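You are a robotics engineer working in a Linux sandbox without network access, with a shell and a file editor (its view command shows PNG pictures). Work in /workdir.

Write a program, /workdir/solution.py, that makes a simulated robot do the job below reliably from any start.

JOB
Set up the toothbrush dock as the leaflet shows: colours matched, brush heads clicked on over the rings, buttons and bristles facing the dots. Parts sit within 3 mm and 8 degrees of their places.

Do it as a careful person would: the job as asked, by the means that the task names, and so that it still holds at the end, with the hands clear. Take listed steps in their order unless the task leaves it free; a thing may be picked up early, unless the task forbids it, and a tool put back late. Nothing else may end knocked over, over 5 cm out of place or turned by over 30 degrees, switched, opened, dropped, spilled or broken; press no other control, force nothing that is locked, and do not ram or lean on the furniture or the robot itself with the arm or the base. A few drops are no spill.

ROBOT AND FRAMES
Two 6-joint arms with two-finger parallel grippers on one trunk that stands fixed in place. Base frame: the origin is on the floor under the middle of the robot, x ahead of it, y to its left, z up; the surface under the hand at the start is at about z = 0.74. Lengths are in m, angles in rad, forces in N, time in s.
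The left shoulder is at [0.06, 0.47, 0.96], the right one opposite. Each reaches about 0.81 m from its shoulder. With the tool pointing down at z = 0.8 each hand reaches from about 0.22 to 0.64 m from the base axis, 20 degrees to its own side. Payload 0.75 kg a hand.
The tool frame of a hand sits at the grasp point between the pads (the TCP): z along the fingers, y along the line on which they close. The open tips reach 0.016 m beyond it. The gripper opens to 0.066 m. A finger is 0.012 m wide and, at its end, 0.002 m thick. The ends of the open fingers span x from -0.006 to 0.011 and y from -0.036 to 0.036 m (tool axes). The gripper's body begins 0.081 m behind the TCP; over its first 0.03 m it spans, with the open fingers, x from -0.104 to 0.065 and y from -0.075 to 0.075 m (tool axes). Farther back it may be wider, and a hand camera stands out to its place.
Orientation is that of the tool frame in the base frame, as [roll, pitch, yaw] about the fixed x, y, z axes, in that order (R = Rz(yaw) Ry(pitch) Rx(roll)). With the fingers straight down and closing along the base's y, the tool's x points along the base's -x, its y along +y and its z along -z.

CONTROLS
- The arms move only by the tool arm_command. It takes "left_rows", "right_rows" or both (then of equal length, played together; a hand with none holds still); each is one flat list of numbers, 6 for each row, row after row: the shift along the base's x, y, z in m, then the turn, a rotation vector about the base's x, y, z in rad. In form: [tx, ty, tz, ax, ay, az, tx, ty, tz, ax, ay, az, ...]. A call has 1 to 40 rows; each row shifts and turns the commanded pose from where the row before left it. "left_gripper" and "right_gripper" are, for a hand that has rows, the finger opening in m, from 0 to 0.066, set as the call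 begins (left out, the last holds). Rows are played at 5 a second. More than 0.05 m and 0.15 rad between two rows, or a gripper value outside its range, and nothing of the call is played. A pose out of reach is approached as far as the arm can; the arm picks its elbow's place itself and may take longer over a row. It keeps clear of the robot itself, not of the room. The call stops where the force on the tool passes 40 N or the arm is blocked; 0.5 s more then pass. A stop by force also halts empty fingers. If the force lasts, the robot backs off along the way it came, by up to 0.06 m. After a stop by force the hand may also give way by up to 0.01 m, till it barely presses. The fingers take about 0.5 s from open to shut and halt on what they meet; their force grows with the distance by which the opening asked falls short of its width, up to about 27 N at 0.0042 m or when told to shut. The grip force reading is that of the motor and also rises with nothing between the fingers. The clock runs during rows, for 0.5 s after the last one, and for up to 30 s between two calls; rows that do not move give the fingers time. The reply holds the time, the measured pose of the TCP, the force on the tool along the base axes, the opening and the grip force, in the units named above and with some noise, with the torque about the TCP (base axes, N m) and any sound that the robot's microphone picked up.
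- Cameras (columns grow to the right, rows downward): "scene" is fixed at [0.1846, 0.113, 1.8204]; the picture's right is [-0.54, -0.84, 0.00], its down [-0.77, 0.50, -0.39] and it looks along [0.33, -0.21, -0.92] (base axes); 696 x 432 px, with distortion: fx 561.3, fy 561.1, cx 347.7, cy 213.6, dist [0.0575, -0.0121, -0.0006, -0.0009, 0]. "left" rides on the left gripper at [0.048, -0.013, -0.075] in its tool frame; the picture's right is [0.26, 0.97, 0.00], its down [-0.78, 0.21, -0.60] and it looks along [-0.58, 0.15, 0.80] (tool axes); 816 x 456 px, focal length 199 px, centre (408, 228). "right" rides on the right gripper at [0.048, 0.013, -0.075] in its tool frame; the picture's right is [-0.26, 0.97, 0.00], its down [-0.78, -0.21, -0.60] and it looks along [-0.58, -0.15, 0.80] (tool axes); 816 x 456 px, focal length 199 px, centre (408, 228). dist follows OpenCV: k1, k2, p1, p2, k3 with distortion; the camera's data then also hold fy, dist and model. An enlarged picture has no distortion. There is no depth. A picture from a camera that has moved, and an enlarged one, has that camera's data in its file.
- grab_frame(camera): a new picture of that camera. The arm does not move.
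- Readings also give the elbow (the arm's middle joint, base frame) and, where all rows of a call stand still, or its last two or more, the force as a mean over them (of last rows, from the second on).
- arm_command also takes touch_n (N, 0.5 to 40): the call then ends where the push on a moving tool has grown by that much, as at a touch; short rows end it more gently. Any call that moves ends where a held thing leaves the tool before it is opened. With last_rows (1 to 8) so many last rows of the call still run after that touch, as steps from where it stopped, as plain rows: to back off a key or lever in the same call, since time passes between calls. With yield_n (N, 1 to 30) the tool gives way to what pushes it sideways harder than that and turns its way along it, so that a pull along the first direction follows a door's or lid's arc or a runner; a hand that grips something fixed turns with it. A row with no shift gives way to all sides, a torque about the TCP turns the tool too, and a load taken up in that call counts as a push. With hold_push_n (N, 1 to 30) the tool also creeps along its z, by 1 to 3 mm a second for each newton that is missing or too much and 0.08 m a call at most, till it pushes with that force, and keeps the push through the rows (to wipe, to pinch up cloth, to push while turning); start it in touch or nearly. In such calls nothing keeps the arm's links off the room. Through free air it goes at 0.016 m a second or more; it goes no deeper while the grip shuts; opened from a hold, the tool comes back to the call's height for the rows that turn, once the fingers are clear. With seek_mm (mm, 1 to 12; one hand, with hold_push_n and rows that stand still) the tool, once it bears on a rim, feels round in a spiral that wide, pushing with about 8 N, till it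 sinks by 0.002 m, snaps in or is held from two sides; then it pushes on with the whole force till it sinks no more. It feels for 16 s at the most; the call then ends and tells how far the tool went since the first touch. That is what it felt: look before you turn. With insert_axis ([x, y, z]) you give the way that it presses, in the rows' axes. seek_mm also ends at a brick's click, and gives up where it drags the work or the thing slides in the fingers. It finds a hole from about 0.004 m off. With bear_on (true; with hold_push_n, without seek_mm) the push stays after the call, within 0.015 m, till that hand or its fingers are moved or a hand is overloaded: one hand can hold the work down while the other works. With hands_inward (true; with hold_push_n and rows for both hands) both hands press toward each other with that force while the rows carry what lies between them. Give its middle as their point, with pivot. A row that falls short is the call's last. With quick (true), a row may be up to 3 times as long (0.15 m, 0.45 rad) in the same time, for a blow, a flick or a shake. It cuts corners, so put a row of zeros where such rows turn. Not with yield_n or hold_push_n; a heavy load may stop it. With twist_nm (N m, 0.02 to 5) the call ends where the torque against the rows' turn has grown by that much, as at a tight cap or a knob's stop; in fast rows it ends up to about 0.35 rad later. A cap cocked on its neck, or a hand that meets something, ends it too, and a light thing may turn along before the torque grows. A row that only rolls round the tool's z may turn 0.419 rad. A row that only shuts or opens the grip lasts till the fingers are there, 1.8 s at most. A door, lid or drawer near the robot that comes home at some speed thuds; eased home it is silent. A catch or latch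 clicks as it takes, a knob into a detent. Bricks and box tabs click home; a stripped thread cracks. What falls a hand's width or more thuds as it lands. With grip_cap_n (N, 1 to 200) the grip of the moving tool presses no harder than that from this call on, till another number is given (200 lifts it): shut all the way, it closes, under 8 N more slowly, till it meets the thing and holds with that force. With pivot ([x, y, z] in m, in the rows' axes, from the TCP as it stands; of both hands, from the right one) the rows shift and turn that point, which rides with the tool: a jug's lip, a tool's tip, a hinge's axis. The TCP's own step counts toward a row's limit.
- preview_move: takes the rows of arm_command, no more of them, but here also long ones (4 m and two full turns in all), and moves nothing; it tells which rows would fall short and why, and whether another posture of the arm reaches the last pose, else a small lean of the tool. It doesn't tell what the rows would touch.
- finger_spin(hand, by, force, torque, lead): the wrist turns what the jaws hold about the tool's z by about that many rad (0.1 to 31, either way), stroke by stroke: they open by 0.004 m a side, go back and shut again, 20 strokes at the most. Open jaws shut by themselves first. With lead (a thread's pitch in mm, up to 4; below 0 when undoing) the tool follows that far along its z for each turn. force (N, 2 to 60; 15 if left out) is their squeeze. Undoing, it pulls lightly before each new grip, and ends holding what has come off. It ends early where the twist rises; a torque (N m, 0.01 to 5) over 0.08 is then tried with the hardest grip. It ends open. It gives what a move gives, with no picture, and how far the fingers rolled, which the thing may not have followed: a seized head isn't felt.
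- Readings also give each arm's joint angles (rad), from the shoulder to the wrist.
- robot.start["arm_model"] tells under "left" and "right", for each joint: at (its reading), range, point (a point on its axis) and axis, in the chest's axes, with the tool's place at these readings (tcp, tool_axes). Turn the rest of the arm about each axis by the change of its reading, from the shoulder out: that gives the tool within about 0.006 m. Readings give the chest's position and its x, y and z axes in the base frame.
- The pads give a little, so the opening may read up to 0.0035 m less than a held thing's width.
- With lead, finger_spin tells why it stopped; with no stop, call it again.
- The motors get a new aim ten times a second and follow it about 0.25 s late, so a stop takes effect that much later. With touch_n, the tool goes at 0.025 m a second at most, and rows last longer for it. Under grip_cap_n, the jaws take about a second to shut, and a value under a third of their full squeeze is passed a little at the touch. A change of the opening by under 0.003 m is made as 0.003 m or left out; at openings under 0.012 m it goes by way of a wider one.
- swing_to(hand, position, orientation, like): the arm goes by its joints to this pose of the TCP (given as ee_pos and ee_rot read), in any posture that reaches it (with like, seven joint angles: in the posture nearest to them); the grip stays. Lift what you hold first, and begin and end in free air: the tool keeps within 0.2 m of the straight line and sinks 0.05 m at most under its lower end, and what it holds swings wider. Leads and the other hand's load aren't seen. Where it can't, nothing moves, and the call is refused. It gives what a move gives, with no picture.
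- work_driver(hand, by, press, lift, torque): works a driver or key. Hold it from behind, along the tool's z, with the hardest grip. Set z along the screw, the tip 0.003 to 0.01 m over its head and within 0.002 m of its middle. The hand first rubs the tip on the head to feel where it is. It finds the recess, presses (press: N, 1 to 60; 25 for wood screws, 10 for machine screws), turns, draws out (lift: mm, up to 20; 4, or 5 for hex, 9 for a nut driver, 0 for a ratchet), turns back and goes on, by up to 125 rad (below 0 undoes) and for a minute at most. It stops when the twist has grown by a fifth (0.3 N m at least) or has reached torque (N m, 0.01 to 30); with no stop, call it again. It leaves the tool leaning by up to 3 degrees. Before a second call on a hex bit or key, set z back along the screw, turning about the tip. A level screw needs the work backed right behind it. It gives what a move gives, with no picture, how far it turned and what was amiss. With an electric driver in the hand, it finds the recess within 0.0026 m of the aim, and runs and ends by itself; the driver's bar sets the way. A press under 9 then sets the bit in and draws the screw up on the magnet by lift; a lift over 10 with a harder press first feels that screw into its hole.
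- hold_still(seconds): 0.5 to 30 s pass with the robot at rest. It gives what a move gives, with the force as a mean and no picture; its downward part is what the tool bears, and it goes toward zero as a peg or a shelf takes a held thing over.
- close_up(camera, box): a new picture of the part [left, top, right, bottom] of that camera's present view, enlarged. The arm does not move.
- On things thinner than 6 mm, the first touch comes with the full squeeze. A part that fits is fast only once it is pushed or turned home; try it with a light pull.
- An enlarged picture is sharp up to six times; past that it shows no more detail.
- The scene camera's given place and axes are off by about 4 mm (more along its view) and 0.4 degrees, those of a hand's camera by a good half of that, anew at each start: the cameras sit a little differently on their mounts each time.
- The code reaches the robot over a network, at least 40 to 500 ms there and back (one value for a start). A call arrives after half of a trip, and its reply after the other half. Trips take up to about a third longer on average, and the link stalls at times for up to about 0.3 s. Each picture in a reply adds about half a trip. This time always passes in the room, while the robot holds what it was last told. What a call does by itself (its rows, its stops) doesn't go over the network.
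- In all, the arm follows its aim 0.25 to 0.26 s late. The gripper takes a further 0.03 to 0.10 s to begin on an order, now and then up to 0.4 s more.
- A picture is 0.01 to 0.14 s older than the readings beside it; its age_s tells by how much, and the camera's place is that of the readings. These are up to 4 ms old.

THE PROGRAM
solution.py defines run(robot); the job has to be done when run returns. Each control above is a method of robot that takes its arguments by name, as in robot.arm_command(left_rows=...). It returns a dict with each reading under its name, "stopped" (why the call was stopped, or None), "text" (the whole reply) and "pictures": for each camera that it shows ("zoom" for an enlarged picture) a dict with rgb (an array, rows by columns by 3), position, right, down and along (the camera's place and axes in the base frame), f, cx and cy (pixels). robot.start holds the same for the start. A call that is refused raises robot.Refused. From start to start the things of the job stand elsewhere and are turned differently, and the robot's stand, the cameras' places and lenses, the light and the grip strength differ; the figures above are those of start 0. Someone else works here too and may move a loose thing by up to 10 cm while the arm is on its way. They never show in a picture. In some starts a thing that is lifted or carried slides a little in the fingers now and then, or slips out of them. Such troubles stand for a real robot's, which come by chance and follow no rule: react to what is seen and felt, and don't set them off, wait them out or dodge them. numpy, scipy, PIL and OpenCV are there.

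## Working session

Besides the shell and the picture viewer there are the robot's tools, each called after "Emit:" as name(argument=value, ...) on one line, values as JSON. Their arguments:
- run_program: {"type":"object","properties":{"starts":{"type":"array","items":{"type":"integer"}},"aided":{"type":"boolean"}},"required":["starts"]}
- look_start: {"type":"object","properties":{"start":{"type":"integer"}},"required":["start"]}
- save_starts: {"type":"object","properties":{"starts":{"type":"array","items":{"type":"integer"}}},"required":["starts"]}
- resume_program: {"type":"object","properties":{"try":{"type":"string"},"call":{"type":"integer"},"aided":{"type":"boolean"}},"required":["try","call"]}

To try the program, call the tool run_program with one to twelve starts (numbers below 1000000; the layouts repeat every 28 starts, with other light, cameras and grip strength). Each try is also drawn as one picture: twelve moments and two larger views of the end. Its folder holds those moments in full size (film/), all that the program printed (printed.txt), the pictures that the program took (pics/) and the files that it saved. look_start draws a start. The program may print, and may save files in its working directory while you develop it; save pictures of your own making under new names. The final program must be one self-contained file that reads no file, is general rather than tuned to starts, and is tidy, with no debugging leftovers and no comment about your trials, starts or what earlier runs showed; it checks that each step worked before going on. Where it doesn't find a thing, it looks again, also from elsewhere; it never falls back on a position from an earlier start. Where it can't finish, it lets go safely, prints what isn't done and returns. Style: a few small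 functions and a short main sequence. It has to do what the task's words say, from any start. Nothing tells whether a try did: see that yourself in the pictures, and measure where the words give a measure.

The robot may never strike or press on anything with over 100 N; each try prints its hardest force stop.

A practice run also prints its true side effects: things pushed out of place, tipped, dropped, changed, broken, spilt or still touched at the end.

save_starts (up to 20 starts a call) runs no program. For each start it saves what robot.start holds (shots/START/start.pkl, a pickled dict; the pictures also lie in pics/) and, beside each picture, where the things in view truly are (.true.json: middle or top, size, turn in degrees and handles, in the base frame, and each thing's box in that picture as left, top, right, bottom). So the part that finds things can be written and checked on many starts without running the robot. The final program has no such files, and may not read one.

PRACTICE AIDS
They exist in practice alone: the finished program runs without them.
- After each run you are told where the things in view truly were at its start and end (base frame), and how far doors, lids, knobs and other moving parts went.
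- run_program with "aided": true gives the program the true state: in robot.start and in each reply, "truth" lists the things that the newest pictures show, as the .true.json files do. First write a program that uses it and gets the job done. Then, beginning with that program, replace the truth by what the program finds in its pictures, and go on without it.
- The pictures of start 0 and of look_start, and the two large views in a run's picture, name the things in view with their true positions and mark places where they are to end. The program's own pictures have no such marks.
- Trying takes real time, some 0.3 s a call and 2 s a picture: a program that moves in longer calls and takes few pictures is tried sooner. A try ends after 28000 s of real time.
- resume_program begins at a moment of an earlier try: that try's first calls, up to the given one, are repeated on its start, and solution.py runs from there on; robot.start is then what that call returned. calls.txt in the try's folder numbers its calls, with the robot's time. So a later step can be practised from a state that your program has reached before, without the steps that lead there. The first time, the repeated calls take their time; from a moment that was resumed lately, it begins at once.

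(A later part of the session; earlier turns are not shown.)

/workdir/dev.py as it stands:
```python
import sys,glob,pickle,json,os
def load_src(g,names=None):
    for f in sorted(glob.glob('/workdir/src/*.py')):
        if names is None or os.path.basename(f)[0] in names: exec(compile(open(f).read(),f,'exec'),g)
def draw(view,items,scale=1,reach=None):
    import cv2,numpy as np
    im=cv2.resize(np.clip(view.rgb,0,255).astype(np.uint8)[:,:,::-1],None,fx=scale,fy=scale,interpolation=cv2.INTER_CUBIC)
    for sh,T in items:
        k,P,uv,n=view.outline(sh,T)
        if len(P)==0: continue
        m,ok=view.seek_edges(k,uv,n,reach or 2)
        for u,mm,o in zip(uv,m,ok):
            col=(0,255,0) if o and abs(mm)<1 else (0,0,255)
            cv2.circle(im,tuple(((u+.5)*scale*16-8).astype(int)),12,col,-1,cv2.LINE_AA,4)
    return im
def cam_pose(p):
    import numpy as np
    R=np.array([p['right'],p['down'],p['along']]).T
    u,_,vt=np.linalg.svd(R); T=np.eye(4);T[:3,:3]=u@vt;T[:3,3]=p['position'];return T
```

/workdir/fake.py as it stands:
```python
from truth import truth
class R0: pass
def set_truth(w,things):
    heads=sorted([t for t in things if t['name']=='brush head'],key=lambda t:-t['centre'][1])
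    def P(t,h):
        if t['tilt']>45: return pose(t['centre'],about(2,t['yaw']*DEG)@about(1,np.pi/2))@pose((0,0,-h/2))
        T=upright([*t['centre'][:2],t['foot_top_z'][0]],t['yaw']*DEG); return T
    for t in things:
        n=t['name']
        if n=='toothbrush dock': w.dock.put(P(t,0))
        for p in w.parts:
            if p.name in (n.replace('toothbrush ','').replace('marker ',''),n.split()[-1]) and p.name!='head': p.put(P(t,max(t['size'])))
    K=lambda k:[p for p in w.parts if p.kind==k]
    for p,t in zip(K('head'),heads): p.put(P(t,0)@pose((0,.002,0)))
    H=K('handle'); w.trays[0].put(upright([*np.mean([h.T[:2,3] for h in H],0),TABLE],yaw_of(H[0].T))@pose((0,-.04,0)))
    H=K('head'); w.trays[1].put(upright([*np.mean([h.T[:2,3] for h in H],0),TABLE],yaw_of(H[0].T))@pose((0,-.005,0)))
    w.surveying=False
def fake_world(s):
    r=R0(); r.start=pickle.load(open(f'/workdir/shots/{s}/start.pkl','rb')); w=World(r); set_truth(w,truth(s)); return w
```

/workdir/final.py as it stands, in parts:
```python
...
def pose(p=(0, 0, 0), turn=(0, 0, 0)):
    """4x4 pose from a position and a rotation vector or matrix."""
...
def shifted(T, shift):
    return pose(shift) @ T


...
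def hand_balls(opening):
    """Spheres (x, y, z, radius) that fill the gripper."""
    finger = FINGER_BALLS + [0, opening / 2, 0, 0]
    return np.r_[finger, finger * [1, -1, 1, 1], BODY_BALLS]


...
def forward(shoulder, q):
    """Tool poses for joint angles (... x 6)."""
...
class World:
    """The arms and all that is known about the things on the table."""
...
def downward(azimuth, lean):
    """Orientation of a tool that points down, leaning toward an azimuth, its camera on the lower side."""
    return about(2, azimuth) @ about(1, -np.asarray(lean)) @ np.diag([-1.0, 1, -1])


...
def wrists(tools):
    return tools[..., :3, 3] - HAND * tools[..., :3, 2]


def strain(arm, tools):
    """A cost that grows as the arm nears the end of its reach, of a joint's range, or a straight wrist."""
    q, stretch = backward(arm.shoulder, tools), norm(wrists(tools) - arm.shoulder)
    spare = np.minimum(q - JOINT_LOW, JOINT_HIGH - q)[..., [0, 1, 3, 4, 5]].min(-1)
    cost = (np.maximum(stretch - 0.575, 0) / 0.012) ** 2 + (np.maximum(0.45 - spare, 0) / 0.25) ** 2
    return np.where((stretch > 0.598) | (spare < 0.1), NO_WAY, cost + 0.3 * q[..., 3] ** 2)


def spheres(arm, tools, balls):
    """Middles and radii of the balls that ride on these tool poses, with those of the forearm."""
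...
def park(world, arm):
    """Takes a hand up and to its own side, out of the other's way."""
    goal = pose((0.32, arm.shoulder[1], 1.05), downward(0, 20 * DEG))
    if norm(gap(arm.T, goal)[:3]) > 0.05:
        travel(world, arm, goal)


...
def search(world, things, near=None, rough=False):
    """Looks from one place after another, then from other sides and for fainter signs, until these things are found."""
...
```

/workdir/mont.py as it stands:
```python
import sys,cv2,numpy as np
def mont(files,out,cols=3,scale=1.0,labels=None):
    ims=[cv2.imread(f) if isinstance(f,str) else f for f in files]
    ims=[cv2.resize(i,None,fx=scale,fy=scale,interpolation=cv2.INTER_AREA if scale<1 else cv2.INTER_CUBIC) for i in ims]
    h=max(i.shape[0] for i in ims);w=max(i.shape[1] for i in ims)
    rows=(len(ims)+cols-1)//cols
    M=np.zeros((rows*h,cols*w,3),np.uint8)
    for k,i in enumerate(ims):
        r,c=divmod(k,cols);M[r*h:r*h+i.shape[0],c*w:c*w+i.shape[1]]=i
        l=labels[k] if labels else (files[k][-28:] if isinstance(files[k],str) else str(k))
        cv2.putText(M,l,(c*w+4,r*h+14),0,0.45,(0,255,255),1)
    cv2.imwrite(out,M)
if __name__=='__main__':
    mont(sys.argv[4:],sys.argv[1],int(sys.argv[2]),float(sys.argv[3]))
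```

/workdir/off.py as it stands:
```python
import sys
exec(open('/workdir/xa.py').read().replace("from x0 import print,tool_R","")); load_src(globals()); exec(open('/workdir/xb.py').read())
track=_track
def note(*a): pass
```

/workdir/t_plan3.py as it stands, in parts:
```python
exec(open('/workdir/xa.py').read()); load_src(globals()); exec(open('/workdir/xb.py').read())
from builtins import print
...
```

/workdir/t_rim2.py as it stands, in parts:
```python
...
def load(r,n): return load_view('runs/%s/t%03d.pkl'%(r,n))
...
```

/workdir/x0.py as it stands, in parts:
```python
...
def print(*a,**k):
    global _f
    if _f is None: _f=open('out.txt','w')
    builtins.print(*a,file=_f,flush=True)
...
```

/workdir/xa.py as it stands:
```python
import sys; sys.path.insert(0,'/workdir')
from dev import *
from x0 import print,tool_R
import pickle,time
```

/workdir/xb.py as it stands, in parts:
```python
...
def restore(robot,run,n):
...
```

```bash
cd /workdir && ls runs/043_start121/film | tr '\n' ' '; sed -n '770,775p;928,940p' runs/043_start121/calls.txt | tr '\n' ';'; python3 - <<'E'
exec(open('off.py').read())
from builtins import print
L=pickle.load(open('runs/043_start121/log.pkl','rb'))
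# last right-arm moves and first timer moves
idx=[i for i,l in enumerate(L) if l[0]=='right']
for i in range(len(L)):
    s,aim,read,F,sh,off,n=L[i]
    if n>3 and i>len(L)-215:
        print(i,s,n,'aim',forward(sh,aim)[:3,3]*1e3,'at',forward(sh,read)[:3,3]*1e3,'q',(read*100).round(), 'z',(forward(sh,read)[:3,2]*100).round())
E
```

```text
00_0s.png 01_53s.png 02_88s.png 03_155s.png 04_277s.png 05_426s.png 06_672s.png 07_881s.png 08_1091s.png 09_1360s.png 10_1592s.png 11_1916s.png 770 1481.8 s close_up;771 1482.8 s close_up;772 1485.5 s arm_command;773 1489.3 s arm_command;774 1489.8 s close_up;775 1492.5 s arm_command;928 1702.8 s arm_command;929 1707.6 s arm_command;930 1708.0 s close_up;931 1709.0 s close_up;932 1711.2 s close_up;933 1712.2 s grab_frame;934 1713.9 s arm_command;935 1715.8 s arm_command;936 1717.0 s arm_command;937 1723.3 s arm_command;938 1724.9 s arm_command;939 1726.7 s arm_command;940 1732.4 s arm_command;440 left 4 aim [351.6  35.4 815.8] at [348.6  38.3 810.7] q [ -70.   73.  157. -107.   98.  206.] z [-35. -66. -67.]
444 left 7 aim [356.8  35.8 867.3] at [350.7  40.8 840.4] q [ -69.   66.  158. -105.  100.  202.] z [-34. -66. -67.]
445 left 15 aim [563.1 -22.2 877. ] at [560.5 -16.9 866.6] q [-65.  95.  93. -80.  63. 113.] z [ 25. -73. -64.]
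460 left 7 aim [555.9  11.1 902.2] at [549.4  11.  865.6] q [-61.  85. 115. -99.  59. 137.] z [ 25. -74. -62.]
461 right 33 aim [ 324.5 -468.5 1057.5] at [282.7  -4.5 823.8] q [ 144.   67.  182. -158.   92.  235.] z [ 84.  26. -48.]
462 left 14 aim [484.4 192.5 926.6] at [482.8 193.4 904.9] q [-33.  62. 133. -70. 134. 191.] z [-26. -58. -77.]
463 left 6 aim [466.  155.  857.3] at [466.2 158.4 856.3] q [-40.  69. 139. -75. 121. 195.] z [-27. -58. -77.]
464 left 5 aim [458.4 142.1 838.3] at [458.2 142.4 836.4] q [-43.  72. 140. -79. 116. 196.] z [-27. -59. -76.]
465 left 4 aim [452.8 131.1 823.2] at [451.8 132.6 820.4] q [-46.  75. 141. -80. 112. 198.] z [-27. -58. -76.]
468 left 7 aim [461.1 129.5 876.5] at [452.8 132.9 846.5] q [-46.  69. 141. -78. 115. 194.] z [-26. -59. -76.]
469 left 33 aim [328.5 -91.5 890.7] at [326.1 -87.1 884.2] q [-129.   76.  114.   70.   93. -139.] z [ 60. -22. -77.]
470 left 4 aim [324.7 -88.2 870.7] at [326.7 -88.  884.2] q [-129.   77.  113.   70.   92. -140.] z [ 60. -22. -77.]
471 left 6 aim [326.3 -88.3 865.9] at [326.7 -88.2 884.2] q [-129.   77.  113.   70.   93. -140.] z [ 60. -22. -77.]
472 left 6 aim [327.1 -88.1 864.5] at [326.8 -87.9 882.9] q [-129.   77.  113.   70.   92. -140.] z [ 60. -22. -77.]
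473 left 7 aim [327.6 -87.8 861.3] at [326.8 -88.1 882.9] q [-129.   77.  113.   70.   92. -140.] z [ 60. -22. -77.]
474 left 7 aim [328.3 -87.5 861.3] at [326.8 -88.3 882.8] q [-129.   77.  113.   70.   92. -140.] z [ 60. -22. -77.]
475 left 7 aim [328.4 -87.5 861.3] at [326.9 -88.7 882.8] q [-129.   77.  113.   70.   92. -140.] z [ 60. -22. -77.]
476 left 7 aim [328.4 -87.6 861.3] at [326.9 -88.8 882.7] q [-129.   77.  113.   70.   92. -140.] z [ 60. -22. -77.]
477 left 7 aim [328.4 -87.6 861.3] at [326.9 -88.9 882.6] q [-129.   77.  113.   70.   92. -140.] z [ 60. -22. -77.]
478 left 6 aim [328.4 -87.6 858.1] at [326.9 -89.  882.5] q [-129.   77.  113.   70.   92. -140.] z [ 60. -22. -77.]
480 left 6 aim [324.7 -88.4 896.3] at [323.4 -88.2 895. ] q [-130.   75.  113.   72.   94. -140.] z [ 61. -22. -76.]
482 left 4 aim [326.  -87.7 887. ] at [324.1 -87.3 893.5] q [-130.   75.  114.   73.   95. -141.] z [ 62. -21. -76.]
483 left 4 aim [326.1 -87.5 883.7] at [324.  -87.1 893. ] q [-130.   75.  114.   73.   95. -141.] z [ 62. -21. -76.]
484 left 5 aim [326.  -87.6 880.5] at [323.7 -87.1 892.6] q [-130.   75.  114.   73.   94. -141.] z [ 62. -21. -76.]
485 left 5 aim [325.9 -87.6 877.3] at [323.4 -87.1 892.2] q [-130.   75.  114.   73.   95. -141.] z [ 62. -21. -76.]
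486 left 6 aim [325.9 -87.6 874. ] at [323.4 -87.2 892.1] q [-130.   75.  114.   72.   95. -141.] z [ 61. -21. -76.]
487 left 6 aim [325.9 -87.6 870.8] at [323.3 -87.2 891.9] q [-130.   75.  114.   72.   95. -141.] z [ 61. -21. -76.]
488 left 7 aim [325.8 -87.7 867.6] at [323.2 -87.2 891.7] q [-130.   75.  114.   72.   94. -141.] z [ 61. -21. -76.]
489 left 8 aim [325.8 -87.7 864.4] at [323.3 -87.2 891.3] q [-130.   76.  113.   73.   95. -141.] z [ 62. -21. -76.]
490 left 8 aim [325.8 -87.8 861.1] at [323.3 -87.2 891.1] q [-130.   76.  114.   73.   95. -141.] z [ 62. -21. -76.]
491 left 8 aim [325.8 -87.8 861.1] at [323.2 -87.2 890.9] q [-130.   75.  114.   73.   94. -141.] z [ 61. -21. -76.]
492 left 8 aim [325.7 -87.8 861.1] at [323.1 -87.  890.7] q [-130.   75.  114.   73.   94. -141.] z [ 61. -21. -76.]
493 left 8 aim [325.7 -87.7 861.1] at [323.  -87.  890.5] q [-131.   76.  114.   73.   95. -141.] z [ 62. -21. -76.]
494 left 8 aim [325.7 -87.8 861.1] at [323.  -87.  890.3] q [-130.   76.  114.   72.   95. -141.] z [ 61. -21. -76.]
495 left 8 aim [325.8 -87.8 857.9] at [323.  -87.  890.2] q [-130.   76.  114.   72.   95. -141.] z [ 61. -21. -76.]
497 left 7 aim [326.4 -87.2 904. ] at [324.5 -87.8 905.8] q [-130.   74.  112.   72.   97. -139.] z [ 62. -21. -75.]
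498 left 4 aim [326.  -87.7 898.9] at [324.7 -86.2 898.2] q [-130.   75.  113.   73.   96. -140.] z [ 62. -21. -76.]
499 left 4 aim [325.7 -87.8 886.9] at [324.2 -85.7 896.1] q [-130.   75.  113.   73.   96. -140.] z [ 62. -21. -76.]
500 left 5 aim [326.  -87.7 883.6] at [324.  -85.6 895.6] q [-130.   75.  114.   73.   96. -140.] z [ 62. -21. -76.]
501 left 5 aim [326.1 -87.6 880.4] at [324.  -85.6 895.2] q [-130.   75.  114.   73.   95. -140.] z [ 62. -21. -76.]
502 left 6 aim [326.1 -87.6 877.2] at [323.9 -85.5 894.8] q [-130.   75.  113.   72.   96. -140.] z [ 62. -20. -76.]
503 left 6 aim [326.2 -87.7 873.9] at [323.6 -85.7 894.4] q [-130.   75.  114.   72.   96. -140.] z [ 62. -21. -76.]
504 left 7 aim [326.  -87.8 870.7] at [323.5 -85.6 894.1] q [-131.   75.  113.   72.   96. -140.] z [ 62. -20. -76.]
505 left 8 aim [325.9 -87.9 867.5] at [323.5 -85.4 893.8] q [-130.   75.  114.   73.   95. -140.] z [ 62. -20. -76.]
506 left 8 aim [325.9 -87.8 864.3] at [323.4 -85.4 893.5] q [-130.   75.  114.   73.   95. -140.] z [ 62. -20. -76.]
507 left 9 aim [325.8 -87.8 861. ] at [323.4 -85.1 893.2] q [-131.   75.  114.   73.   96. -140.] z [ 62. -20. -76.]
508 left 9 aim [325.8 -87.8 861. ] at [323.4 -85.1 892.9] q [-130.   75.  114.   73.   95. -140.] z [ 62. -20. -76.]
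509 left 9 aim [325.8 -87.8 861. ] at [323.3 -85.  892.7] q [-131.   75.  114.   73.   95. -140.] z [ 62. -20. -76.]
510 left 9 aim [325.8 -87.8 861. ] at [323.2 -85.3 892.2] q [-131.   75.  114.   73.   95. -140.] z [ 62. -20. -76.]
511 left 8 aim [325.8 -87.9 861. ] at [323.1 -85.3 891.9] q [-131.   75.  114.   73.   95. -140.] z [ 62. -20. -76.]
512 left 8 aim [325.7 -88.  857.8] at [323.1 -85.3 891.8] q [-131.   75.  114.   72.   95. -140.] z [ 62. -20. -76.]
514 left 8 aim [326.8 -87.4 905.9] at [324.8 -86.5 905.9] q [-130.   74.  112.   72.   97. -139.] z [ 62. -21. -75.]
516 left 4 aim [326.4 -87.4 886.9] at [324.6 -85.8 893.6] q [-130.   75.  113.   73.   96. -140.] z [ 62. -20. -76.]
517 left 4 aim [326.5 -87.3 883.7] at [324.5 -85.8 893.1] q [-130.   76.  113.   73.   96. -140.] z [ 62. -20. -76.]
518 left 5 aim [326.5 -87.4 880.4] at [324.2 -85.7 892.4] q [-131.   76.  113.   73.   96. -141.] z [ 62. -20. -76.]
519 left 5 aim [326.3 -87.3 877.2] at [324.  -85.7 892. ] q [-131.   76.  113.   73.   96. -141.] z [ 62. -20. -76.]
520 left 6 aim [326.2 -87.4 874. ] at [324.1 -85.7 891.7] q [-130.   76.  113.   73.   96. -140.] z [ 62. -20. -76.]
521 left 6 aim [326.4 -87.4 870.8] at [324.  -85.6 891.3] q [-131.   76.  113.   73.   96. -140.] z [ 62. -20. -76.]
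522 left 7 aim [326.3 -87.5 867.5] at [323.8 -85.5 891.1] q [-131.   76.  113.   73.   96. -140.] z [ 62. -20. -76.]
523 left 8 aim [326.2 -87.5 864.3] at [323.7 -85.5 890.8] q [-131.   76.  113.   73.   96. -141.] z [ 62. -20. -76.]
524 left 8 aim [326.1 -87.5 861.1] at [323.9 -85.5 890.4] q [-131.   76.  113.   73.   96. -141.] z [ 62. -20. -76.]
525 left 8 aim [326.2 -87.6 861.1] at [323.9 -85.5 890.1] q [-131.   76.  113.   73.   96. -140.] z [ 62. -20. -76.]
526 left 8 aim [326.2 -87.6 861.1] at [323.8 -85.5 889.9] q [-131.   76.  113.   73.   96. -140.] z [ 62. -20. -76.]
527 left 8 aim [326.2 -87.6 861.1] at [323.6 -85.5 889.5] q [-131.   76.  113.   73.   96. -141.] z [ 62. -20. -76.]
528 left 8 aim [326.1 -87.6 861.1] at [323.6 -85.5 889.3] q [-131.   76.  113.   73.   96. -140.] z [ 62. -20. -76.]
529 left 8 aim [326.  -87.6 857.8] at [323.6 -85.4 889.1] q [-131.   76.  113.   73.   96. -141.] z [ 62. -20. -76.]
531 left 7 aim [326.7 -87.4 903.3] at [325.  -87.6 905.3] q [-131.   74.  111.   72.   98. -139.] z [ 62. -20. -76.]
532 left 4 aim [325.7 -87.5 898.2] at [324.3 -86.3 896. ] q [-130.   75.  112.   72.   97. -140.] z [ 62. -20. -76.]
533 left 4 aim [324.8 -87.9 886.9] at [324.4 -86.  894.3] q [-130.   76.  112.   72.   97. -140.] z [ 62. -20. -76.]
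534 left 4 aim [324.3 -88.2 883.7] at [324.3 -86.  893.9] q [-131.   76.  112.   72.   97. -140.] z [ 62. -20. -76.]
535 left 5 aim [324.4 -88.1 880.4] at [324.  -86.  893.3] q [-131.   76.  112.   72.   97. -140.] z [ 62. -20. -76.]
536 left 5 aim [324.1 -88.3 877.2] at [323.9 -86.  893. ] q [-131.   76.  112.   72.   97. -140.] z [ 62. -20. -76.]
537 left 6 aim [324.3 -88.2 874. ] at [323.9 -85.9 892.4] q [-131.   76.  112.   72.   97. -140.] z [ 62. -20. -76.]
538 left 7 aim [324.1 -88.2 870.8] at [323.8 -85.9 892.1] q [-131.   76.  112.   72.   97. -140.] z [ 62. -20. -76.]
539 left 7 aim [324.5 -88.1 867.5] at [323.6 -85.8 892. ] q [-131.   76.  113.   73.   97. -140.] z [ 62. -20. -76.]
540 left 8 aim [324.4 -88.1 864.3] at [323.6 -85.8 891.7] q [-131.   76.  113.   73.   96. -140.] z [ 62. -20. -76.]
541 left 8 aim [324.5 -88.  861.1] at [323.6 -85.9 891.4] q [-131.   76.  112.   73.   97. -140.] z [ 62. -20. -76.]
542 left 8 aim [324.8 -88.  861.1] at [323.5 -85.9 891.1] q [-131.   76.  112.   72.   97. -140.] z [ 62. -19. -76.]
543 left 8 aim [324.8 -88.1 861.1] at [323.5 -85.9 890.9] q [-131.   76.  112.   72.   97. -140.] z [ 62. -19. -76.]
544 left 8 aim [325.1 -87.9 861.1] at [323.2 -85.8 890.6] q [-131.   76.  112.   72.   97. -140.] z [ 62. -19. -76.]
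545 left 8 aim [325.2 -87.8 861.1] at [323.2 -85.8 890.4] q [-131.   76.  112.   72.   97. -140.] z [ 62. -19. -76.]
546 left 8 aim [325.1 -87.9 857.8] at [323.1 -85.8 890.2] q [-131.   76.  112.   72.   97. -140.] z [ 62. -19. -76.]
548 left 7 aim [326.4 -87.7 904.1] at [324.8 -88.  908.5] q [-131.   74.  112.   72.   97. -138.] z [ 62. -21. -75.]
549 left 4 aim [326.5 -87.8 899. ] at [324.6 -86.8 897.6] q [-130.   75.  112.   73.   96. -140.] z [ 62. -20. -76.]
550 left 4 aim [326.6 -87.8 886.9] at [324.4 -86.3 895.8] q [-130.   75.  113.   73.   96. -140.] z [ 62. -20. -76.]
551 left 5 aim [326.7 -87.8 883.7] at [324.3 -86.1 895.3] q [-130.   75.  113.   73.   96. -140.] z [ 62. -20. -76.]
552 left 5 aim [326.6 -87.8 880.5] at [324.2 -86.1 894.8] q [-131.   75.  113.   73.   96. -140.] z [ 62. -20. -76.]
553 left 6 aim [326.6 -87.8 877.2] at [324.1 -86.  894.3] q [-130.   75.  113.   73.   96. -140.] z [ 62. -20. -76.]
554 left 6 aim [326.6 -87.9 874. ] at [324.  -85.8 893.9] q [-131.   75.  113.   73.   96. -140.] z [ 62. -20. -76.]
555 left 7 aim [326.6 -87.9 870.8] at [323.9 -85.7 893.5] q [-131.   75.  113.   73.   96. -140.] z [ 62. -20. -76.]
556 left 7 aim [326.5 -87.9 867.6] at [323.8 -85.6 892.9] q [-131.   75.  113.   73.   96. -140.] z [ 62. -20. -76.]
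557 left 8 aim [326.4 -87.9 864.3] at [323.8 -85.5 892.6] q [-131.   75.  113.   73.   96. -140.] z [ 62. -20. -76.]
558 left 9 aim [326.4 -88.  861.1] at [323.7 -85.2 892.3] q [-130.   75.  114.   73.   96. -140.] z [ 62. -20. -76.]
559 left 8 aim [326.5 -87.9 861.1] at [323.7 -85.2 892.1] q [-131.   75.  113.   73.   96. -140.] z [ 62. -20. -76.]
560 left 8 aim [326.5 -88.  861.1] at [323.7 -85.1 891.8] q [-131.   75.  113.   73.   96. -140.] z [ 62. -20. -76.]
561 left 8 aim [326.5 -87.9 861.1] at [323.7 -85.3 891.7] q [-131.   75.  113.   73.   96. -140.] z [ 62. -20. -76.]
562 left 8 aim [326.5 -88.  861.1] at [323.7 -85.2 891.5] q [-131.   75.  114.   73.   96. -140.] z [ 62. -20. -76.]
563 left 8 aim [326.4 -88.  857.9] at [323.7 -85.2 891.3] q [-131.   76.  113.   73.   96. -140.] z [ 62. -20. -76.]
565 left 8 aim [326.3 -87.8 905. ] at [324.9 -87.4 908.7] q [-131.   74.  111.   72.   98. -137.] z [ 62. -21. -75.]
566 left 4 aim [325.6 -86.5 899.9] at [324.5 -85.5 897.1] q [-130.   75.  113.   72.   97. -139.] z [ 62. -20. -76.]
567 left 4 aim [325.3 -86.7 886.7] at [324.  -85.  894.7] q [-130.   75.  113.   72.   96. -139.] z [ 62. -20. -76.]
568 left 4 aim [325.6 -86.5 883.5] at [323.8 -84.9 894.2] q [-130.   75.  113.   72.   97. -139.] z [ 62. -20. -76.]
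569 left 5 aim [326.1 -86.4 880.2] at [323.7 -85.2 893.9] q [-131.   75.  113.   72.   97. -139.] z [ 62. -20. -76.]
570 left 6 aim [326.  -86.5 877. ] at [323.6 -85.1 893.4] q [-131.   75.  113.   72.   97. -139.] z [ 62. -20. -76.]
571 left 6 aim [325.9 -86.5 873.8] at [323.5 -85.2 892.9] q [-131.   75.  113.   72.   97. -139.] z [ 62. -20. -76.]
572 left 7 aim [325.9 -86.6 870.5] at [323.4 -85.1 892.6] q [-131.   75.  113.   72.   96. -139.] z [ 62. -20. -76.]
573 left 7 aim [325.8 -86.6 867.3] at [323.4 -85.  892.2] q [-131.   76.  113.   72.   96. -139.] z [ 62. -20. -76.]
574 left 8 aim [325.8 -86.6 864.1] at [323.3 -85.  891.9] q [-131.   75.  113.   72.   96. -139.] z [ 62. -20. -76.]
575 left 8 aim [325.8 -86.6 860.9] at [323.2 -84.6 891.6] q [-131.   76.  113.   72.   96. -139.] z [ 62. -19. -76.]
576 left 8 aim [325.8 -86.6 860.9] at [323.1 -84.6 891.3] q [-131.   76.  113.   72.   96. -139.] z [ 62. -19. -76.]
577 left 8 aim [325.8 -86.6 860.9] at [323.1 -84.9 890.9] q [-131.   76.  113.   72.   96. -139.] z [ 62. -20. -76.]
578 left 8 aim [325.7 -86.7 860.9] at [323.  -84.9 890.7] q [-131.   76.  113.   72.   96. -139.] z [ 62. -20. -76.]
579 left 8 aim [325.7 -86.7 860.9] at [323.  -84.9 890.4] q [-131.   76.  113.   72.   96. -139.] z [ 62. -19. -76.]
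580 left 8 aim [325.6 -86.8 857.6] at [322.7 -84.8 890.3] q [-131.   76.  113.   72.   96. -139.] z [ 62. -19. -76.]
583 left 19 aim [328.1 -89.8 886.8] at [277.4 -74.8 937.2] q [-127.   42.  162.   72.   37. -117.] z [ 44. -60. -67.]
585 left 26 aim [ 326.5  469.9 1057.3] at [273.6 -66.9 942.8] q [-127.   39.  165.   67.   38. -113.] z [ 42. -60. -68.]
587 left 26 aim [ 326.5  469.9 1057.3] at [ 331.7  464.3 1058.8] q [ -2. -55. 214.   0. 115.  -3.] z [ 39.  -1. -92.]
588 right 33 aim [ 324.5 -468.5 1057.5] at [282.4  -6.5 809.1] q [ 143.   70.  182. -160.   90.  224.] z [ 83.  27. -49.]
589 right 33 aim [ 324.5 -468.5 1057.5] at [282.2  -6.6 809. ] q [ 143.   70.  182. -159.   90.  224.] z [ 83.  27. -49.]
590 left 23 aim [428.9  13.4 981.2] at [425.6  19.8 971.3] q [-87.  51. 119.  -8. 101.  19.] z [ 22. -36. -91.]
591 left 22 aim [ 326.5  470.4 1057.3] at [ 329.4  467.  1053.3] q [ -2. -55. 215.   1. 115.  -3.] z [ 38.   0. -93.]
592 right 42 aim [ 490.9 -116.1  977.7] at [285.7  -2.6 811. ] q [ 143.   70.  180. -160.   90.  223.] z [ 83.  27. -49.]
593 right 25 aim [ 349.2  -32.5 1022.2] at [286.1  -2.  810.9] q [ 143.   70.  180. -160.   90.  223.] z [ 83.  27. -49.]
594 right 34 aim [ 438.7  -81.6 1045.3] at [286.3  -1.6 810.9] q [ 143.   70.  180. -160.   90.  223.] z [ 83.  27. -49.]
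595 right 31 aim [ 422.6  -56.4 1038.9] at [286.5  -1.4 810.7] q [ 142.   71.  180. -160.   90.  223.] z [ 83.  27. -49.]
596 right 34 aim [ 480.3 -186.4 1041.7] at [286.6  -1.2 810.5] q [ 142.   71.  180. -160.   90.  223.] z [ 83.  27. -49.]
597 right 32 aim [ 375.9 -202.7 1021.4] at [286.7  -1.1 810.4] q [ 142.   71.  180. -160.   90.  223.] z [ 83.  27. -49.]
598 right 35 aim [ 551.  -219.4 1076.2] at [286.7  -1.  810.2] q [ 142.   71.  180. -160.   90.  223.] z [ 83.  27. -49.]
599 right 43 aim [ 324.5 -468.5 1057.5] at [286.8  -0.7 810.1] q [ 142.   71.  179. -160.   89.  223.] z [ 83.  27. -49.]
600 left 19 aim [ 370.3  166.5 1102.6] at [ 368.5  169.5 1097.9] q [-77.  24. 114.   0. 173.  -1.] z [   3.   -3. -100.]
601 left 19 aim [ 327.1  470.2 1057.6] at [ 327.5  469.3 1053.4] q [ -0. -55. 215.   0. 117.  -2.] z [ 37.  -0. -93.]
602 right 33 aim [ 561.6 -113.1 1032.3] at [ 557.3 -117.7 1003.9] q [ 58.  47. 124.  17.  77. -37.] z [ 45.  44. -78.]
603 right 23 aim [ 324.5 -469.  1057.5] at [ 329.9 -468.3 1051.9] q [ -0. -55. 215.   1. 115.  -7.] z [ 37.   1. -93.]
604 left 22 aim [ 547.8  255.5 1092.3] at [ 548.1  257.2 1085. ] q [-40.  43.  91.  -3. 150.  10.] z [ 26. -15. -95.]
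605 left 22 aim [ 327.1  470.4 1057.6] at [ 327.   468.9 1053. ] q [ -1. -56. 215.   1. 116.  -2.] z [ 37.   0. -93.]
606 right 18 aim [ 494.2 -368.5 1026. ] at [ 490.2 -371.4 1022. ] q [ 22.  26. 136.   1. 149. -10.] z [   3.    2. -100.]
607 right 14 aim [ 384.3 -134.6 1040.6] at [ 384.8 -133.  1021.5] q [ 80.  11. 162.   0. 100.  -4.] z [ 28.  29. -92.]
608 right 15 aim [ 498.4 -147.2 1030.9] at [ 496.7 -147.8 1024.5] q [  49.   57.   91.   41.  153. -139.] z [ -8.  41. -91.]
609 left 28 aim [329.6 -93.6 888. ] at [326.4 -88.9 879.2] q [-121.   64.  140.   56.   48.  -86.] z [ 45. -48. -75.]
611 left 8 aim [330.5 -93.9 954.7] at [328.3 -90.5 917.4] q [-120.   59.  135.   48.   56.  -76.] z [ 45. -49. -75.]
612 left 13 aim [330.2 -93.6 888.6] at [327.8 -88.5 882.2] q [-120.   65.  134.   45.   57.  -75.] z [ 43. -45. -79.]
613 left 4 aim [326.9 -87.  873.3] at [328.7 -86.4 870.5] q [-120.   67.  136.   48.   54.  -78.] z [ 43. -44. -79.]
623 left 4 aim [330.4 -94.7 899.8] at [327.3 -87.9 863.4] q [-120.   67.  138.   51.   50.  -82.] z [ 43. -46. -78.]
651 left 7 aim [304.3 -68.3 904.1] at [305.7 -64.9 875.9] q [-123.   55.  160.   82.   38. -117.] z [ 47. -51. -72.]
652 left 26 aim [ 326.5  469.9 1057.3] at [ 327.6  470.8 1052.7] q [ -0. -55. 215.   1. 116.  -2.] z [ 37.   0. -93.]
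653 right 24 aim [ 325.  -469.1 1057.8] at [ 325.4 -468.2 1053. ] q [ -1. -56. 216.   2. 116.  -7.] z [ 37.   1. -93.]
```

```bash
cd /workdir && ls runs/043_start121/ck*.pkl | tail -3; cat > solution.py <<'E'
exec(open('/workdir/xa.py').read()); load_src(globals()); exec(open('/workdir/xb.py').read())
def run(robot):
    w=restore(robot,'043_start121',771)
    arm=w.arms[1]
    print(arm.T[:3,3],arm.q*100)
    def pv(arm,T):
        A=forward(arm.shoulder,arm.read); r=robot.preview_move(**{arm.side+'_rows':gap(A,T).tolist()}); return r['text'].replace('\n',' | ')[:330]
    A=forward(arm.shoulder,arm.read)
    for d in ((0,0,.03),(-.03,0,0),(.03,0,0),(0,-.03,0),(0,.03,0)):
        print(d,pv(arm,shifted(A,d)))
    park(w,arm); print(arm.reply['text'][:900])
    print(arm.T[:3,3]*1e3)
E
python3 mont.py v/a.png 1 1.3 runs/043_start121/film/10_1592s.png
```

```text
runs/043_start121/ck639.pkl
runs/043_start121/ck690.pkl
runs/043_start121/ck771.pkl
```

Emit:
resume_program(try="043_start121", call=771, aided=true)

```text
start 121: the program ran to its end; ended at 1487 s after 6 calls; force stops 0; side effects: none; picture: runs/044_start121/film.png
truly, at the start (base frame, m): toothbrush dock middle [0.458, -0.053, 0.761], turned 15.0 degrees; teal toothbrush handle middle [0.459, 0.327, 0.82], turned -94.0 degrees; teal marker ring middle [0.403, -0.386, 0.749], turned 92.0 degrees; pink toothbrush handle middle [0.52, 0.212, 0.82], turned -94.0 degrees; pink marker ring middle [0.544, -0.428, 0.749], turned -47.0 degrees; blue toothbrush handle middle [0.451, 0.218, 0.82], turned -94.0 degrees; blue marker ring middle [0.404, -0.271, 0.749], turned 148.0 degrees; yellow toothbrush handle middle [0.529, 0.322, 0.82], turned -94.0 degrees; yellow marker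 ring middle [0.425, -0.427, 0.749], turned 80.0 degrees; rinse beaker middle [0.586, -0.326, 0.786], turned 163.0 degrees; sand timer middle [0.451, 0.13, 0.78], turned 12.0 degrees; brush head middle [0.51, -0.299, 0.785], turned -92.0 degrees; brush head middle [0.509, -0.343, 0.785], turned -92.0 degrees; brush head middle [0.508, -0.387, 0.785], turned -92.0 degrees; brush head middle [0.507, -0.431, 0.785], turned -92.0 degrees; handle tray middle [0.45, 0.273, 0.748], turned -94.0 degrees
truly, at the end (base frame, m): toothbrush dock middle [0.458, -0.053, 0.761], turned 15.0 degrees; teal toothbrush handle middle [0.373, -0.069, 0.837], turned 15.0 degrees; teal marker ring middle [0.373, -0.069, 0.891], turned -155.0 degrees; pink toothbrush handle middle [0.416, -0.058, 0.837], turned 15.0 degrees; pink marker ring middle [0.416, -0.058, 0.891], turned -136.0 degrees; blue toothbrush handle middle [0.458, -0.046, 0.837], turned 15.0 degrees; blue marker ring middle [0.458, -0.046, 0.891], turned 105.0 degrees; yellow toothbrush handle middle [0.501, -0.035, 0.837], turned 15.0 degrees; yellow marker ring middle [0.501, -0.035, 0.891], turned 53.0 degrees; rinse beaker middle [0.564, -0.025, 0.803], turned 153.0 degrees; sand timer middle [0.451, 0.13, 0.78], turned 12.0 degrees; brush head middle [0.501, -0.037, 0.935], turned 18.0 degrees; brush head middle [0.459, -0.048, 0.935], turned 15.0 degrees; brush head middle [0.416, -0.06, 0.935], turned 16.0 degrees; brush head middle [0.374, -0.071, 0.935], turned 16.0 degrees; toothbrush leaflet middle [0.787, -0.124, 0.873], turned -87.0 degrees
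```

View /workdir/v/a.png

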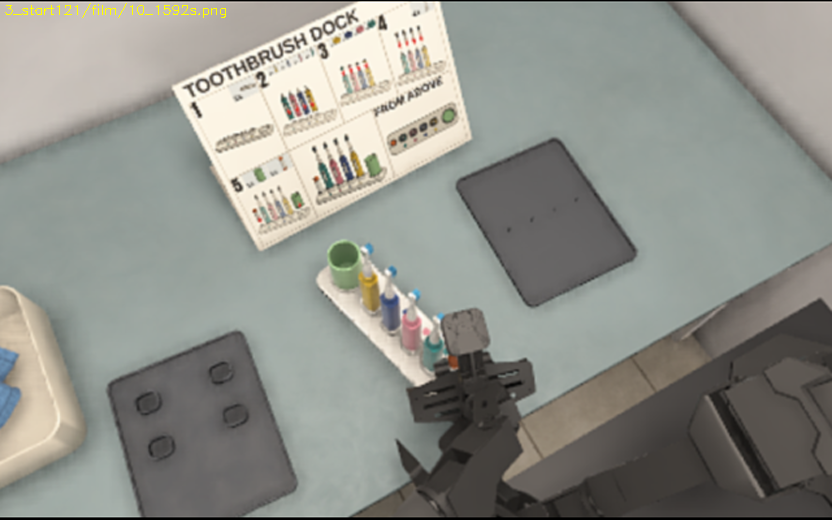

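```bash
cd /workdir && cat runs/044_start121/out.txt | cut -c1-520
```

```text
[ 0.3 -0.   0.8] [ 144.4   68.4  181.5 -159.7   95.4  241.7]
(0, 0, 0.03) every row is in reach
(-0.03, 0, 0) right hand would fall short: row 1 (row 1: the arm would meet the robot's body; short by 0.03 m and 0.0 rad; no clear posture reaches the last pose from here; it does with the tool turned by [-0.087, 0.244, 0.0] rad about the base axes)
(0.03, 0, 0) every row is in reach
(0, -0.03, 0) every row is in reach
(0, 0.03, 0) every row is in reach
time_s: 1487.0
left_ee_pos: [0.5502, 0.0124, 0.8676]
left_ee_rot: [3.088, 0.902, 1.826]
left_wrist_force: [4.4, -3.3, -2.6]
left_wrist_torque: [0.01, 0.0, -0.04]
left_grip_width: 0.0581
left_gripper_force: 0.2
left_joint angles: [0.611, 0.846, 0.0, 1.147, 0.99, 0.592, -1.374]
left_elbow: [0.2761, 0.318, 1.1142]
right_ee_pos: [0.2827, -0.0045, 0.8237]
right_ee_rot: [-3.091, 1.073, -2.779]
right_wrist_force: [-0.4, 0.3, -0.1]
right_wrist_torque: [0.01, -0.01, -0.02]
right_grip_width: 0.0656
right_gripper_force: 0.0
right_joint angles: [1.438, 0.675, 0.0, 1.813, -1.578, 0.92, 2.349]
right_elbow: [0.0911, -0.238, 1.1569]
right hand out of reach, approached as far as the arm can: row 2 (row 2: the arm would meet the robot's body; short by 0.015 m and 0.0 rad)
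right joints allow a turn about the tool's z of: [0.0, -0.349]
chest position: [-0.0, 0.0, 0.9601]
chest axes: [[1.0, 0.0, 0.0], [0.0, 
[283.7  -4.9 828.2]
```

```bash
cd /workdir && cat > solution.py <<'E'
exec(open('/workdir/xa.py').read()); load_src(globals()); exec(open('/workdir/xb.py').read())
import re
def run(robot):
    w=World(robot); res=[]
    park(w,w.arms[0]); park(w,w.arms[1])
    for arm in w.arms:
        A=forward(arm.shoulder,arm.read); sg=1 if arm.side=='left' else -1
        for y in (-0.1,0.0,0.1,0.2,0.3,0.45,0.6):
            for z in (0.76,0.82,0.9,1.0):
                for lean,az in ((30,0),(60,0),(85,0),(60,30),(60,-30)):
                    T=pose((0.48,sg*y,z),downward(az*DEG,lean*DEG))
                    if strain(arm,T)>=NO_WAY: T=shifted(T,(-0.08,0,0))
                    if strain(arm,T)>=NO_WAY: continue
                    t=robot.preview_move(**{arm.side+'_rows':np.r_[gap(A,T),np.tile([-0.01,0,0,0,0,0],32)].tolist()})['text']
                    res.append((arm.side,arm.shoulder,T,t))
    pickle.dump(res,open('probe.pkl','wb'))
E
```

```text
(no output)
```

Emit:
run_program(starts=[121], aided=true)

```text
start 121: the program ran to its end; ended at 96 s after 198 calls; force stops 0; side effects: none; picture: runs/045_start121/film.png
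truly, at the start (base frame, m): toothbrush dock middle [0.458, -0.053, 0.761], turned 15.0 degrees; teal toothbrush handle middle [0.459, 0.327, 0.82], turned -94.0 degrees; teal marker ring middle [0.403, -0.386, 0.749], turned 92.0 degrees; pink toothbrush handle middle [0.52, 0.212, 0.82], turned -94.0 degrees; pink marker ring middle [0.544, -0.428, 0.749], turned -47.0 degrees; blue toothbrush handle middle [0.451, 0.218, 0.82], turned -94.0 degrees; blue marker ring middle [0.404, -0.271, 0.749], turned 148.0 degrees; yellow toothbrush handle middle [0.529, 0.322, 0.82], turned -94.0 degrees; yellow marker ring middle [0.425, -0.427, 0.749], turned 80.0 degrees; rinse beaker middle [0.586, -0.326, 0.786], turned 163.0 degrees; sand timer middle [0.451, 0.13, 0.78], turned 12.0 degrees; brush head middle [0.51, -0.299, 0.785], turned -92.0 degrees; brush head middle [0.509, -0.343, 0.785], turned -92.0 degrees; brush head middle [0.508, -0.387, 0.785], turned -92.0 degrees; brush head middle [0.507, -0.431, 0.785], turned -92.0 degrees; handle tray middle [0.45, 0.273, 0.748], turned -94.0 degrees
truly, at the end (base frame, m): toothbrush dock middle [0.458, -0.053, 0.761], turned 15.0 degrees; teal toothbrush handle middle [0.459, 0.327, 0.82], turned -94.0 degrees; teal marker ring middle [0.403, -0.386, 0.749], turned 92.0 degrees; pink toothbrush handle middle [0.52, 0.212, 0.82], turned -94.0 degrees; pink marker ring middle [0.544, -0.428, 0.749], turned -47.0 degrees; blue toothbrush handle middle [0.451, 0.218, 0.82], turned -94.0 degrees; blue marker ring middle [0.404, -0.271, 0.749], turned 148.0 degrees; yellow toothbrush handle middle [0.529, 0.322, 0.82], turned -94.0 degrees; yellow marker ring middle [0.425, -0.427, 0.749], turned 80.0 degrees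; rinse beaker middle [0.586, -0.326, 0.786], turned 163.0 degrees; sand timer middle [0.451, 0.13, 0.78], turned 12.0 degrees; brush head middle [0.51, -0.299, 0.785], turned -92.0 degrees; brush head middle [0.509, -0.343, 0.785], turned -92.0 degrees; brush head middle [0.508, -0.387, 0.785], turned -92.0 degrees; brush head middle [0.507, -0.431, 0.785], turned -92.0 degrees; brush head tray middle [0.505, -0.365, 0.749], turned -92.0 degrees
```

```bash
cd /workdir && cat > t_body.py <<'E'
exec(open('off.py').read())
from builtins import print
import re,collections
R=pickle.load(open('runs/045_start121/probe.pkl','rb'))
print(len(R)); print(R[5][3][:400])
why=collections.Counter()
rows=[]
for side,sh,T,t in R:
    m=re.search(r'\(row (\d+): ([^;]*);',t)
    if not m: why['ok']+=1; continue
    k=int(m.group(1)); why[m.group(2)[:50]]+=1
    if 'body' in m.group(2) and k>1:
        B=shifted(T,(-0.01*(k-1.5),0,0)); w=wrists(B)
        rows.append((side[0],*(B[:3,3]*1e3).round(),*(w*1e3).round(),round(np.arccos(-B[2,2])/DEG)))
print(why)
rows.sort(key=lambda r:(abs(r[5])//60,r[6]))
for r in rows[::3]: print('%s tcp %4d %4d %4d  wrist %4d %4d %4d lean %d'%r)
E
python3 t_body.py
```

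```text
196
left hand would fall short: row 22, 23, 24, 25, 26, 27, 28, 29, 30, 31, 32, 33 (row 22: the arm would meet the robot's body; short by 0.009 m and 0.0 rad; no clear posture reaches the last pose from here)
Counter({'ok': 92, "the arm would meet the robot's body": 84, 'joint 6 at its end (1 is at the shoulder)': 12, "the arm can't take that pose from this posture": 4, 'joint 4, 6 at its end (1 is at the shoulder)': 4})
l tcp  395    0  820  wrist  196    0  837 lean 85
l tcp  365    0  760  wrist  192    0  860 lean 60
r tcp  365    0  760  wrist  192    0  860 lean 60
l tcp  285    0  820  wrist  112    0  920 lean 60
r tcp  285    0  820  wrist  112    0  920 lean 60
r tcp  275    0  760  wrist  175    0  933 lean 30
l tcp  405  100  760  wrist  206  100  777 lean 85
r tcp  395 -100  820  wrist  196 -100  837 lean 85
l tcp  345  200  760  wrist  195  113  860 lean 60
r tcp  345 -200  760  wrist  195 -113  860 lean 60
l tcp  265  200  820  wrist  115  113  920 lean 60
r tcp  265 -200  820  wrist  115 -113  920 lean 60
l tcp  205  100  820  wrist  105  100  993 lean 30
r tcp  395 -200  820  wrist  196 -200  837 lean 85
l tcp  345  300  760  wrist  195  213  860 lean 60
r tcp  345 -300  760  wrist  195 -213  860 lean 60
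l tcp  265  300  820  wrist  115  213  920 lean 60
r tcp  265 -300  820  wrist  115 -213  920 lean 60
l tcp  205  200  820  wrist  105  200  993 lean 30
r tcp  285 -300  820  wrist  112 -300  920 lean 60
l tcp  205  300  820  wrist  105  300  993 lean 30
r tcp  255 -450  900  wrist  105 -363 1000 lean 60
l tcp  265  450  820  wrist  165  450  993 lean 30
r tcp  205 -450  900  wrist  105 -450 1073 lean 30
l tcp  215  450 1000  wrist   65  537 1100 lean 60
r tcp  275 -600  760  wrist  175 -600  933 lean 30
l tcp  185  600  900  wrist   12  600 1000 lean 60
r tcp  175 -600 1000  wrist  -24 -600 1017 lean 85
```

```bash
cd /workdir && cat > t_body2.py <<'E'
exec(open('off.py').read())
from builtins import print
import re,types
R=pickle.load(open('runs/045_start121/probe.pkl','rb'))
lim=[];ok=[]
for side,sh,T,t in R:
    arm=types.SimpleNamespace(shoulder=sh)
    m=re.search(r'\(row (\d+): ([^;]*);',t)
    if not m: ok.append((T,spheres(arm,shifted(T,(-0.32,0,0)),hand_balls(OPEN))))
    elif 'body' in m.group(2) and int(m.group(1))>1:
        B=shifted(T,(-0.01*(int(m.group(1))-1.5),0,0)); lim.append((B,spheres(arm,B,hand_balls(OPEN))))
def depth(S,xf,zt):
    P,r=S; return np.minimum(xf-P[:,0]+r,zt-P[:,2]+r).max()*1e3
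out=[]
for xf in np.arange(.12,.2,.005):
    for zt in np.arange(.76,.92,.005):
        d=np.array([depth(S,xf,zt) for B,S in lim if abs(B[1,3])<.35]); out.append((np.abs(d).mean(),xf,zt))
_,xf,zt=min(out); print(_,xf,zt)
d=np.array([depth(S,xf,zt) for B,S in lim]); print(np.sort(d).round())
for (B,S),x in zip(lim,d):
    if x<-12: print('miss',(B[:3,3]*1e3).round(),(wrists(B)*1e3).round(),round(x))
print('ok',np.sort([depth(S,xf,zt) for B,S in ok]).round()[-8:])
E
python3 t_body2.py | cut -c1-400 | head -30
```

```text
3.982721245132478 0.15000000000000002 0.8500000000000001
[-132. -132. -132. -132.  -90.  -90.  -50.  -45.  -32.  -32.  -32.  -32.  -32.  -32.  -10.  -10.   -7.   -7.   -7.   -7.   -7.   -7.   -7.   -7.   -7.   -7.   -3.   -3.
   -1.   -1.   -1.   -1.   -1.   -1.   -1.   -1.   -1.   -1.   -1.   -1.   -0.   -0.   -0.   -0.   -0.   -0.    0.    0.    0.    0.    0.    0.    0.    0.    1.    1.
    3.    3.    3.    3.    3.    3.    3.    3.    3.    3.    3.    3.    3.    3.    7.    7.    7.    7.    7.    7.    7.    7.   10.   10.   10.   13.   13.   20.]
miss [215. 450. 900.] [ 115.  450. 1073.] -50
miss [255. 450. 900.] [ 105.  363. 1000.] -32
miss [265. 450. 900.] [ 115.  537. 1000.] -32
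miss [ 215.  450. 1000.] [  65.  363. 1100.] -132
miss [ 215.  450. 1000.] [  65.  537. 1100.] -132
miss [185. 600. 900.] [  12.  600. 1000.] -32
miss [ 175.  600. 1000.] [ -24.  600. 1017.] -90
miss [ 205. -450.  900.] [ 105. -450. 1073.] -45
miss [ 265. -450.  900.] [ 115. -537. 1000.] -32
miss [ 255. -450.  900.] [ 105. -363. 1000.] -32
miss [ 205. -450. 1000.] [  55. -537. 1100.] -132
miss [ 215. -450. 1000.] [  65. -363. 1100.] -132
miss [ 185. -600.  900.] [  12. -600. 1000.] -32
miss [ 175. -600. 1000.] [ -24. -600. 1017.] -90
ok [-32. -32.  10.  10.  10.  10.  10.  10.]
```

```bash
cd /workdir; python3 - <<'E'
import glob,re,collections
H=collections.defaultdict(list)
for d in sorted(glob.glob('runs/04[0-3]_start*')):
    n=0;last=None;seat=None
    for l in open(d+'/out.txt'):
        if l.startswith('>> ') or l.startswith('  > '): 
            if l.startswith('>> '): side=re.search(r'(left|right)',l).group(1) if 'drag' not in l else None
            else: seat=l.split()[-1]
        if l.startswith('attempt'): n+=1
        if l.startswith('placed'):
            if seat!='spot' and n: H[seat,side].append(n)
            n=0
for k,v in sorted(H.items()): print(k,len(v),sorted(collections.Counter(v).items()))
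E
```

```text
('beaker', 'left') 5 [(1, 5)]
('beaker', 'right') 19 [(1, 18), (2, 1)]
('handle', 'left') 64 [(1, 51), (2, 9), (3, 2), (5, 1), (9, 1)]
('handle', 'right') 48 [(1, 34), (2, 7), (3, 4), (5, 1), (12, 1), (19, 1)]
('head', 'left') 3 [(1, 3)]
('head', 'right') 93 [(1, 72), (2, 16), (3, 1), (4, 2), (5, 1), (9, 1)]
('ring', 'left') 2 [(1, 2)]
('ring', 'right') 101 [(1, 100), (7, 1)]
('timer', 'left') 19 [(1, 16), (2, 2), (11, 1)]
('timer', 'right') 5 [(1, 5)]
```

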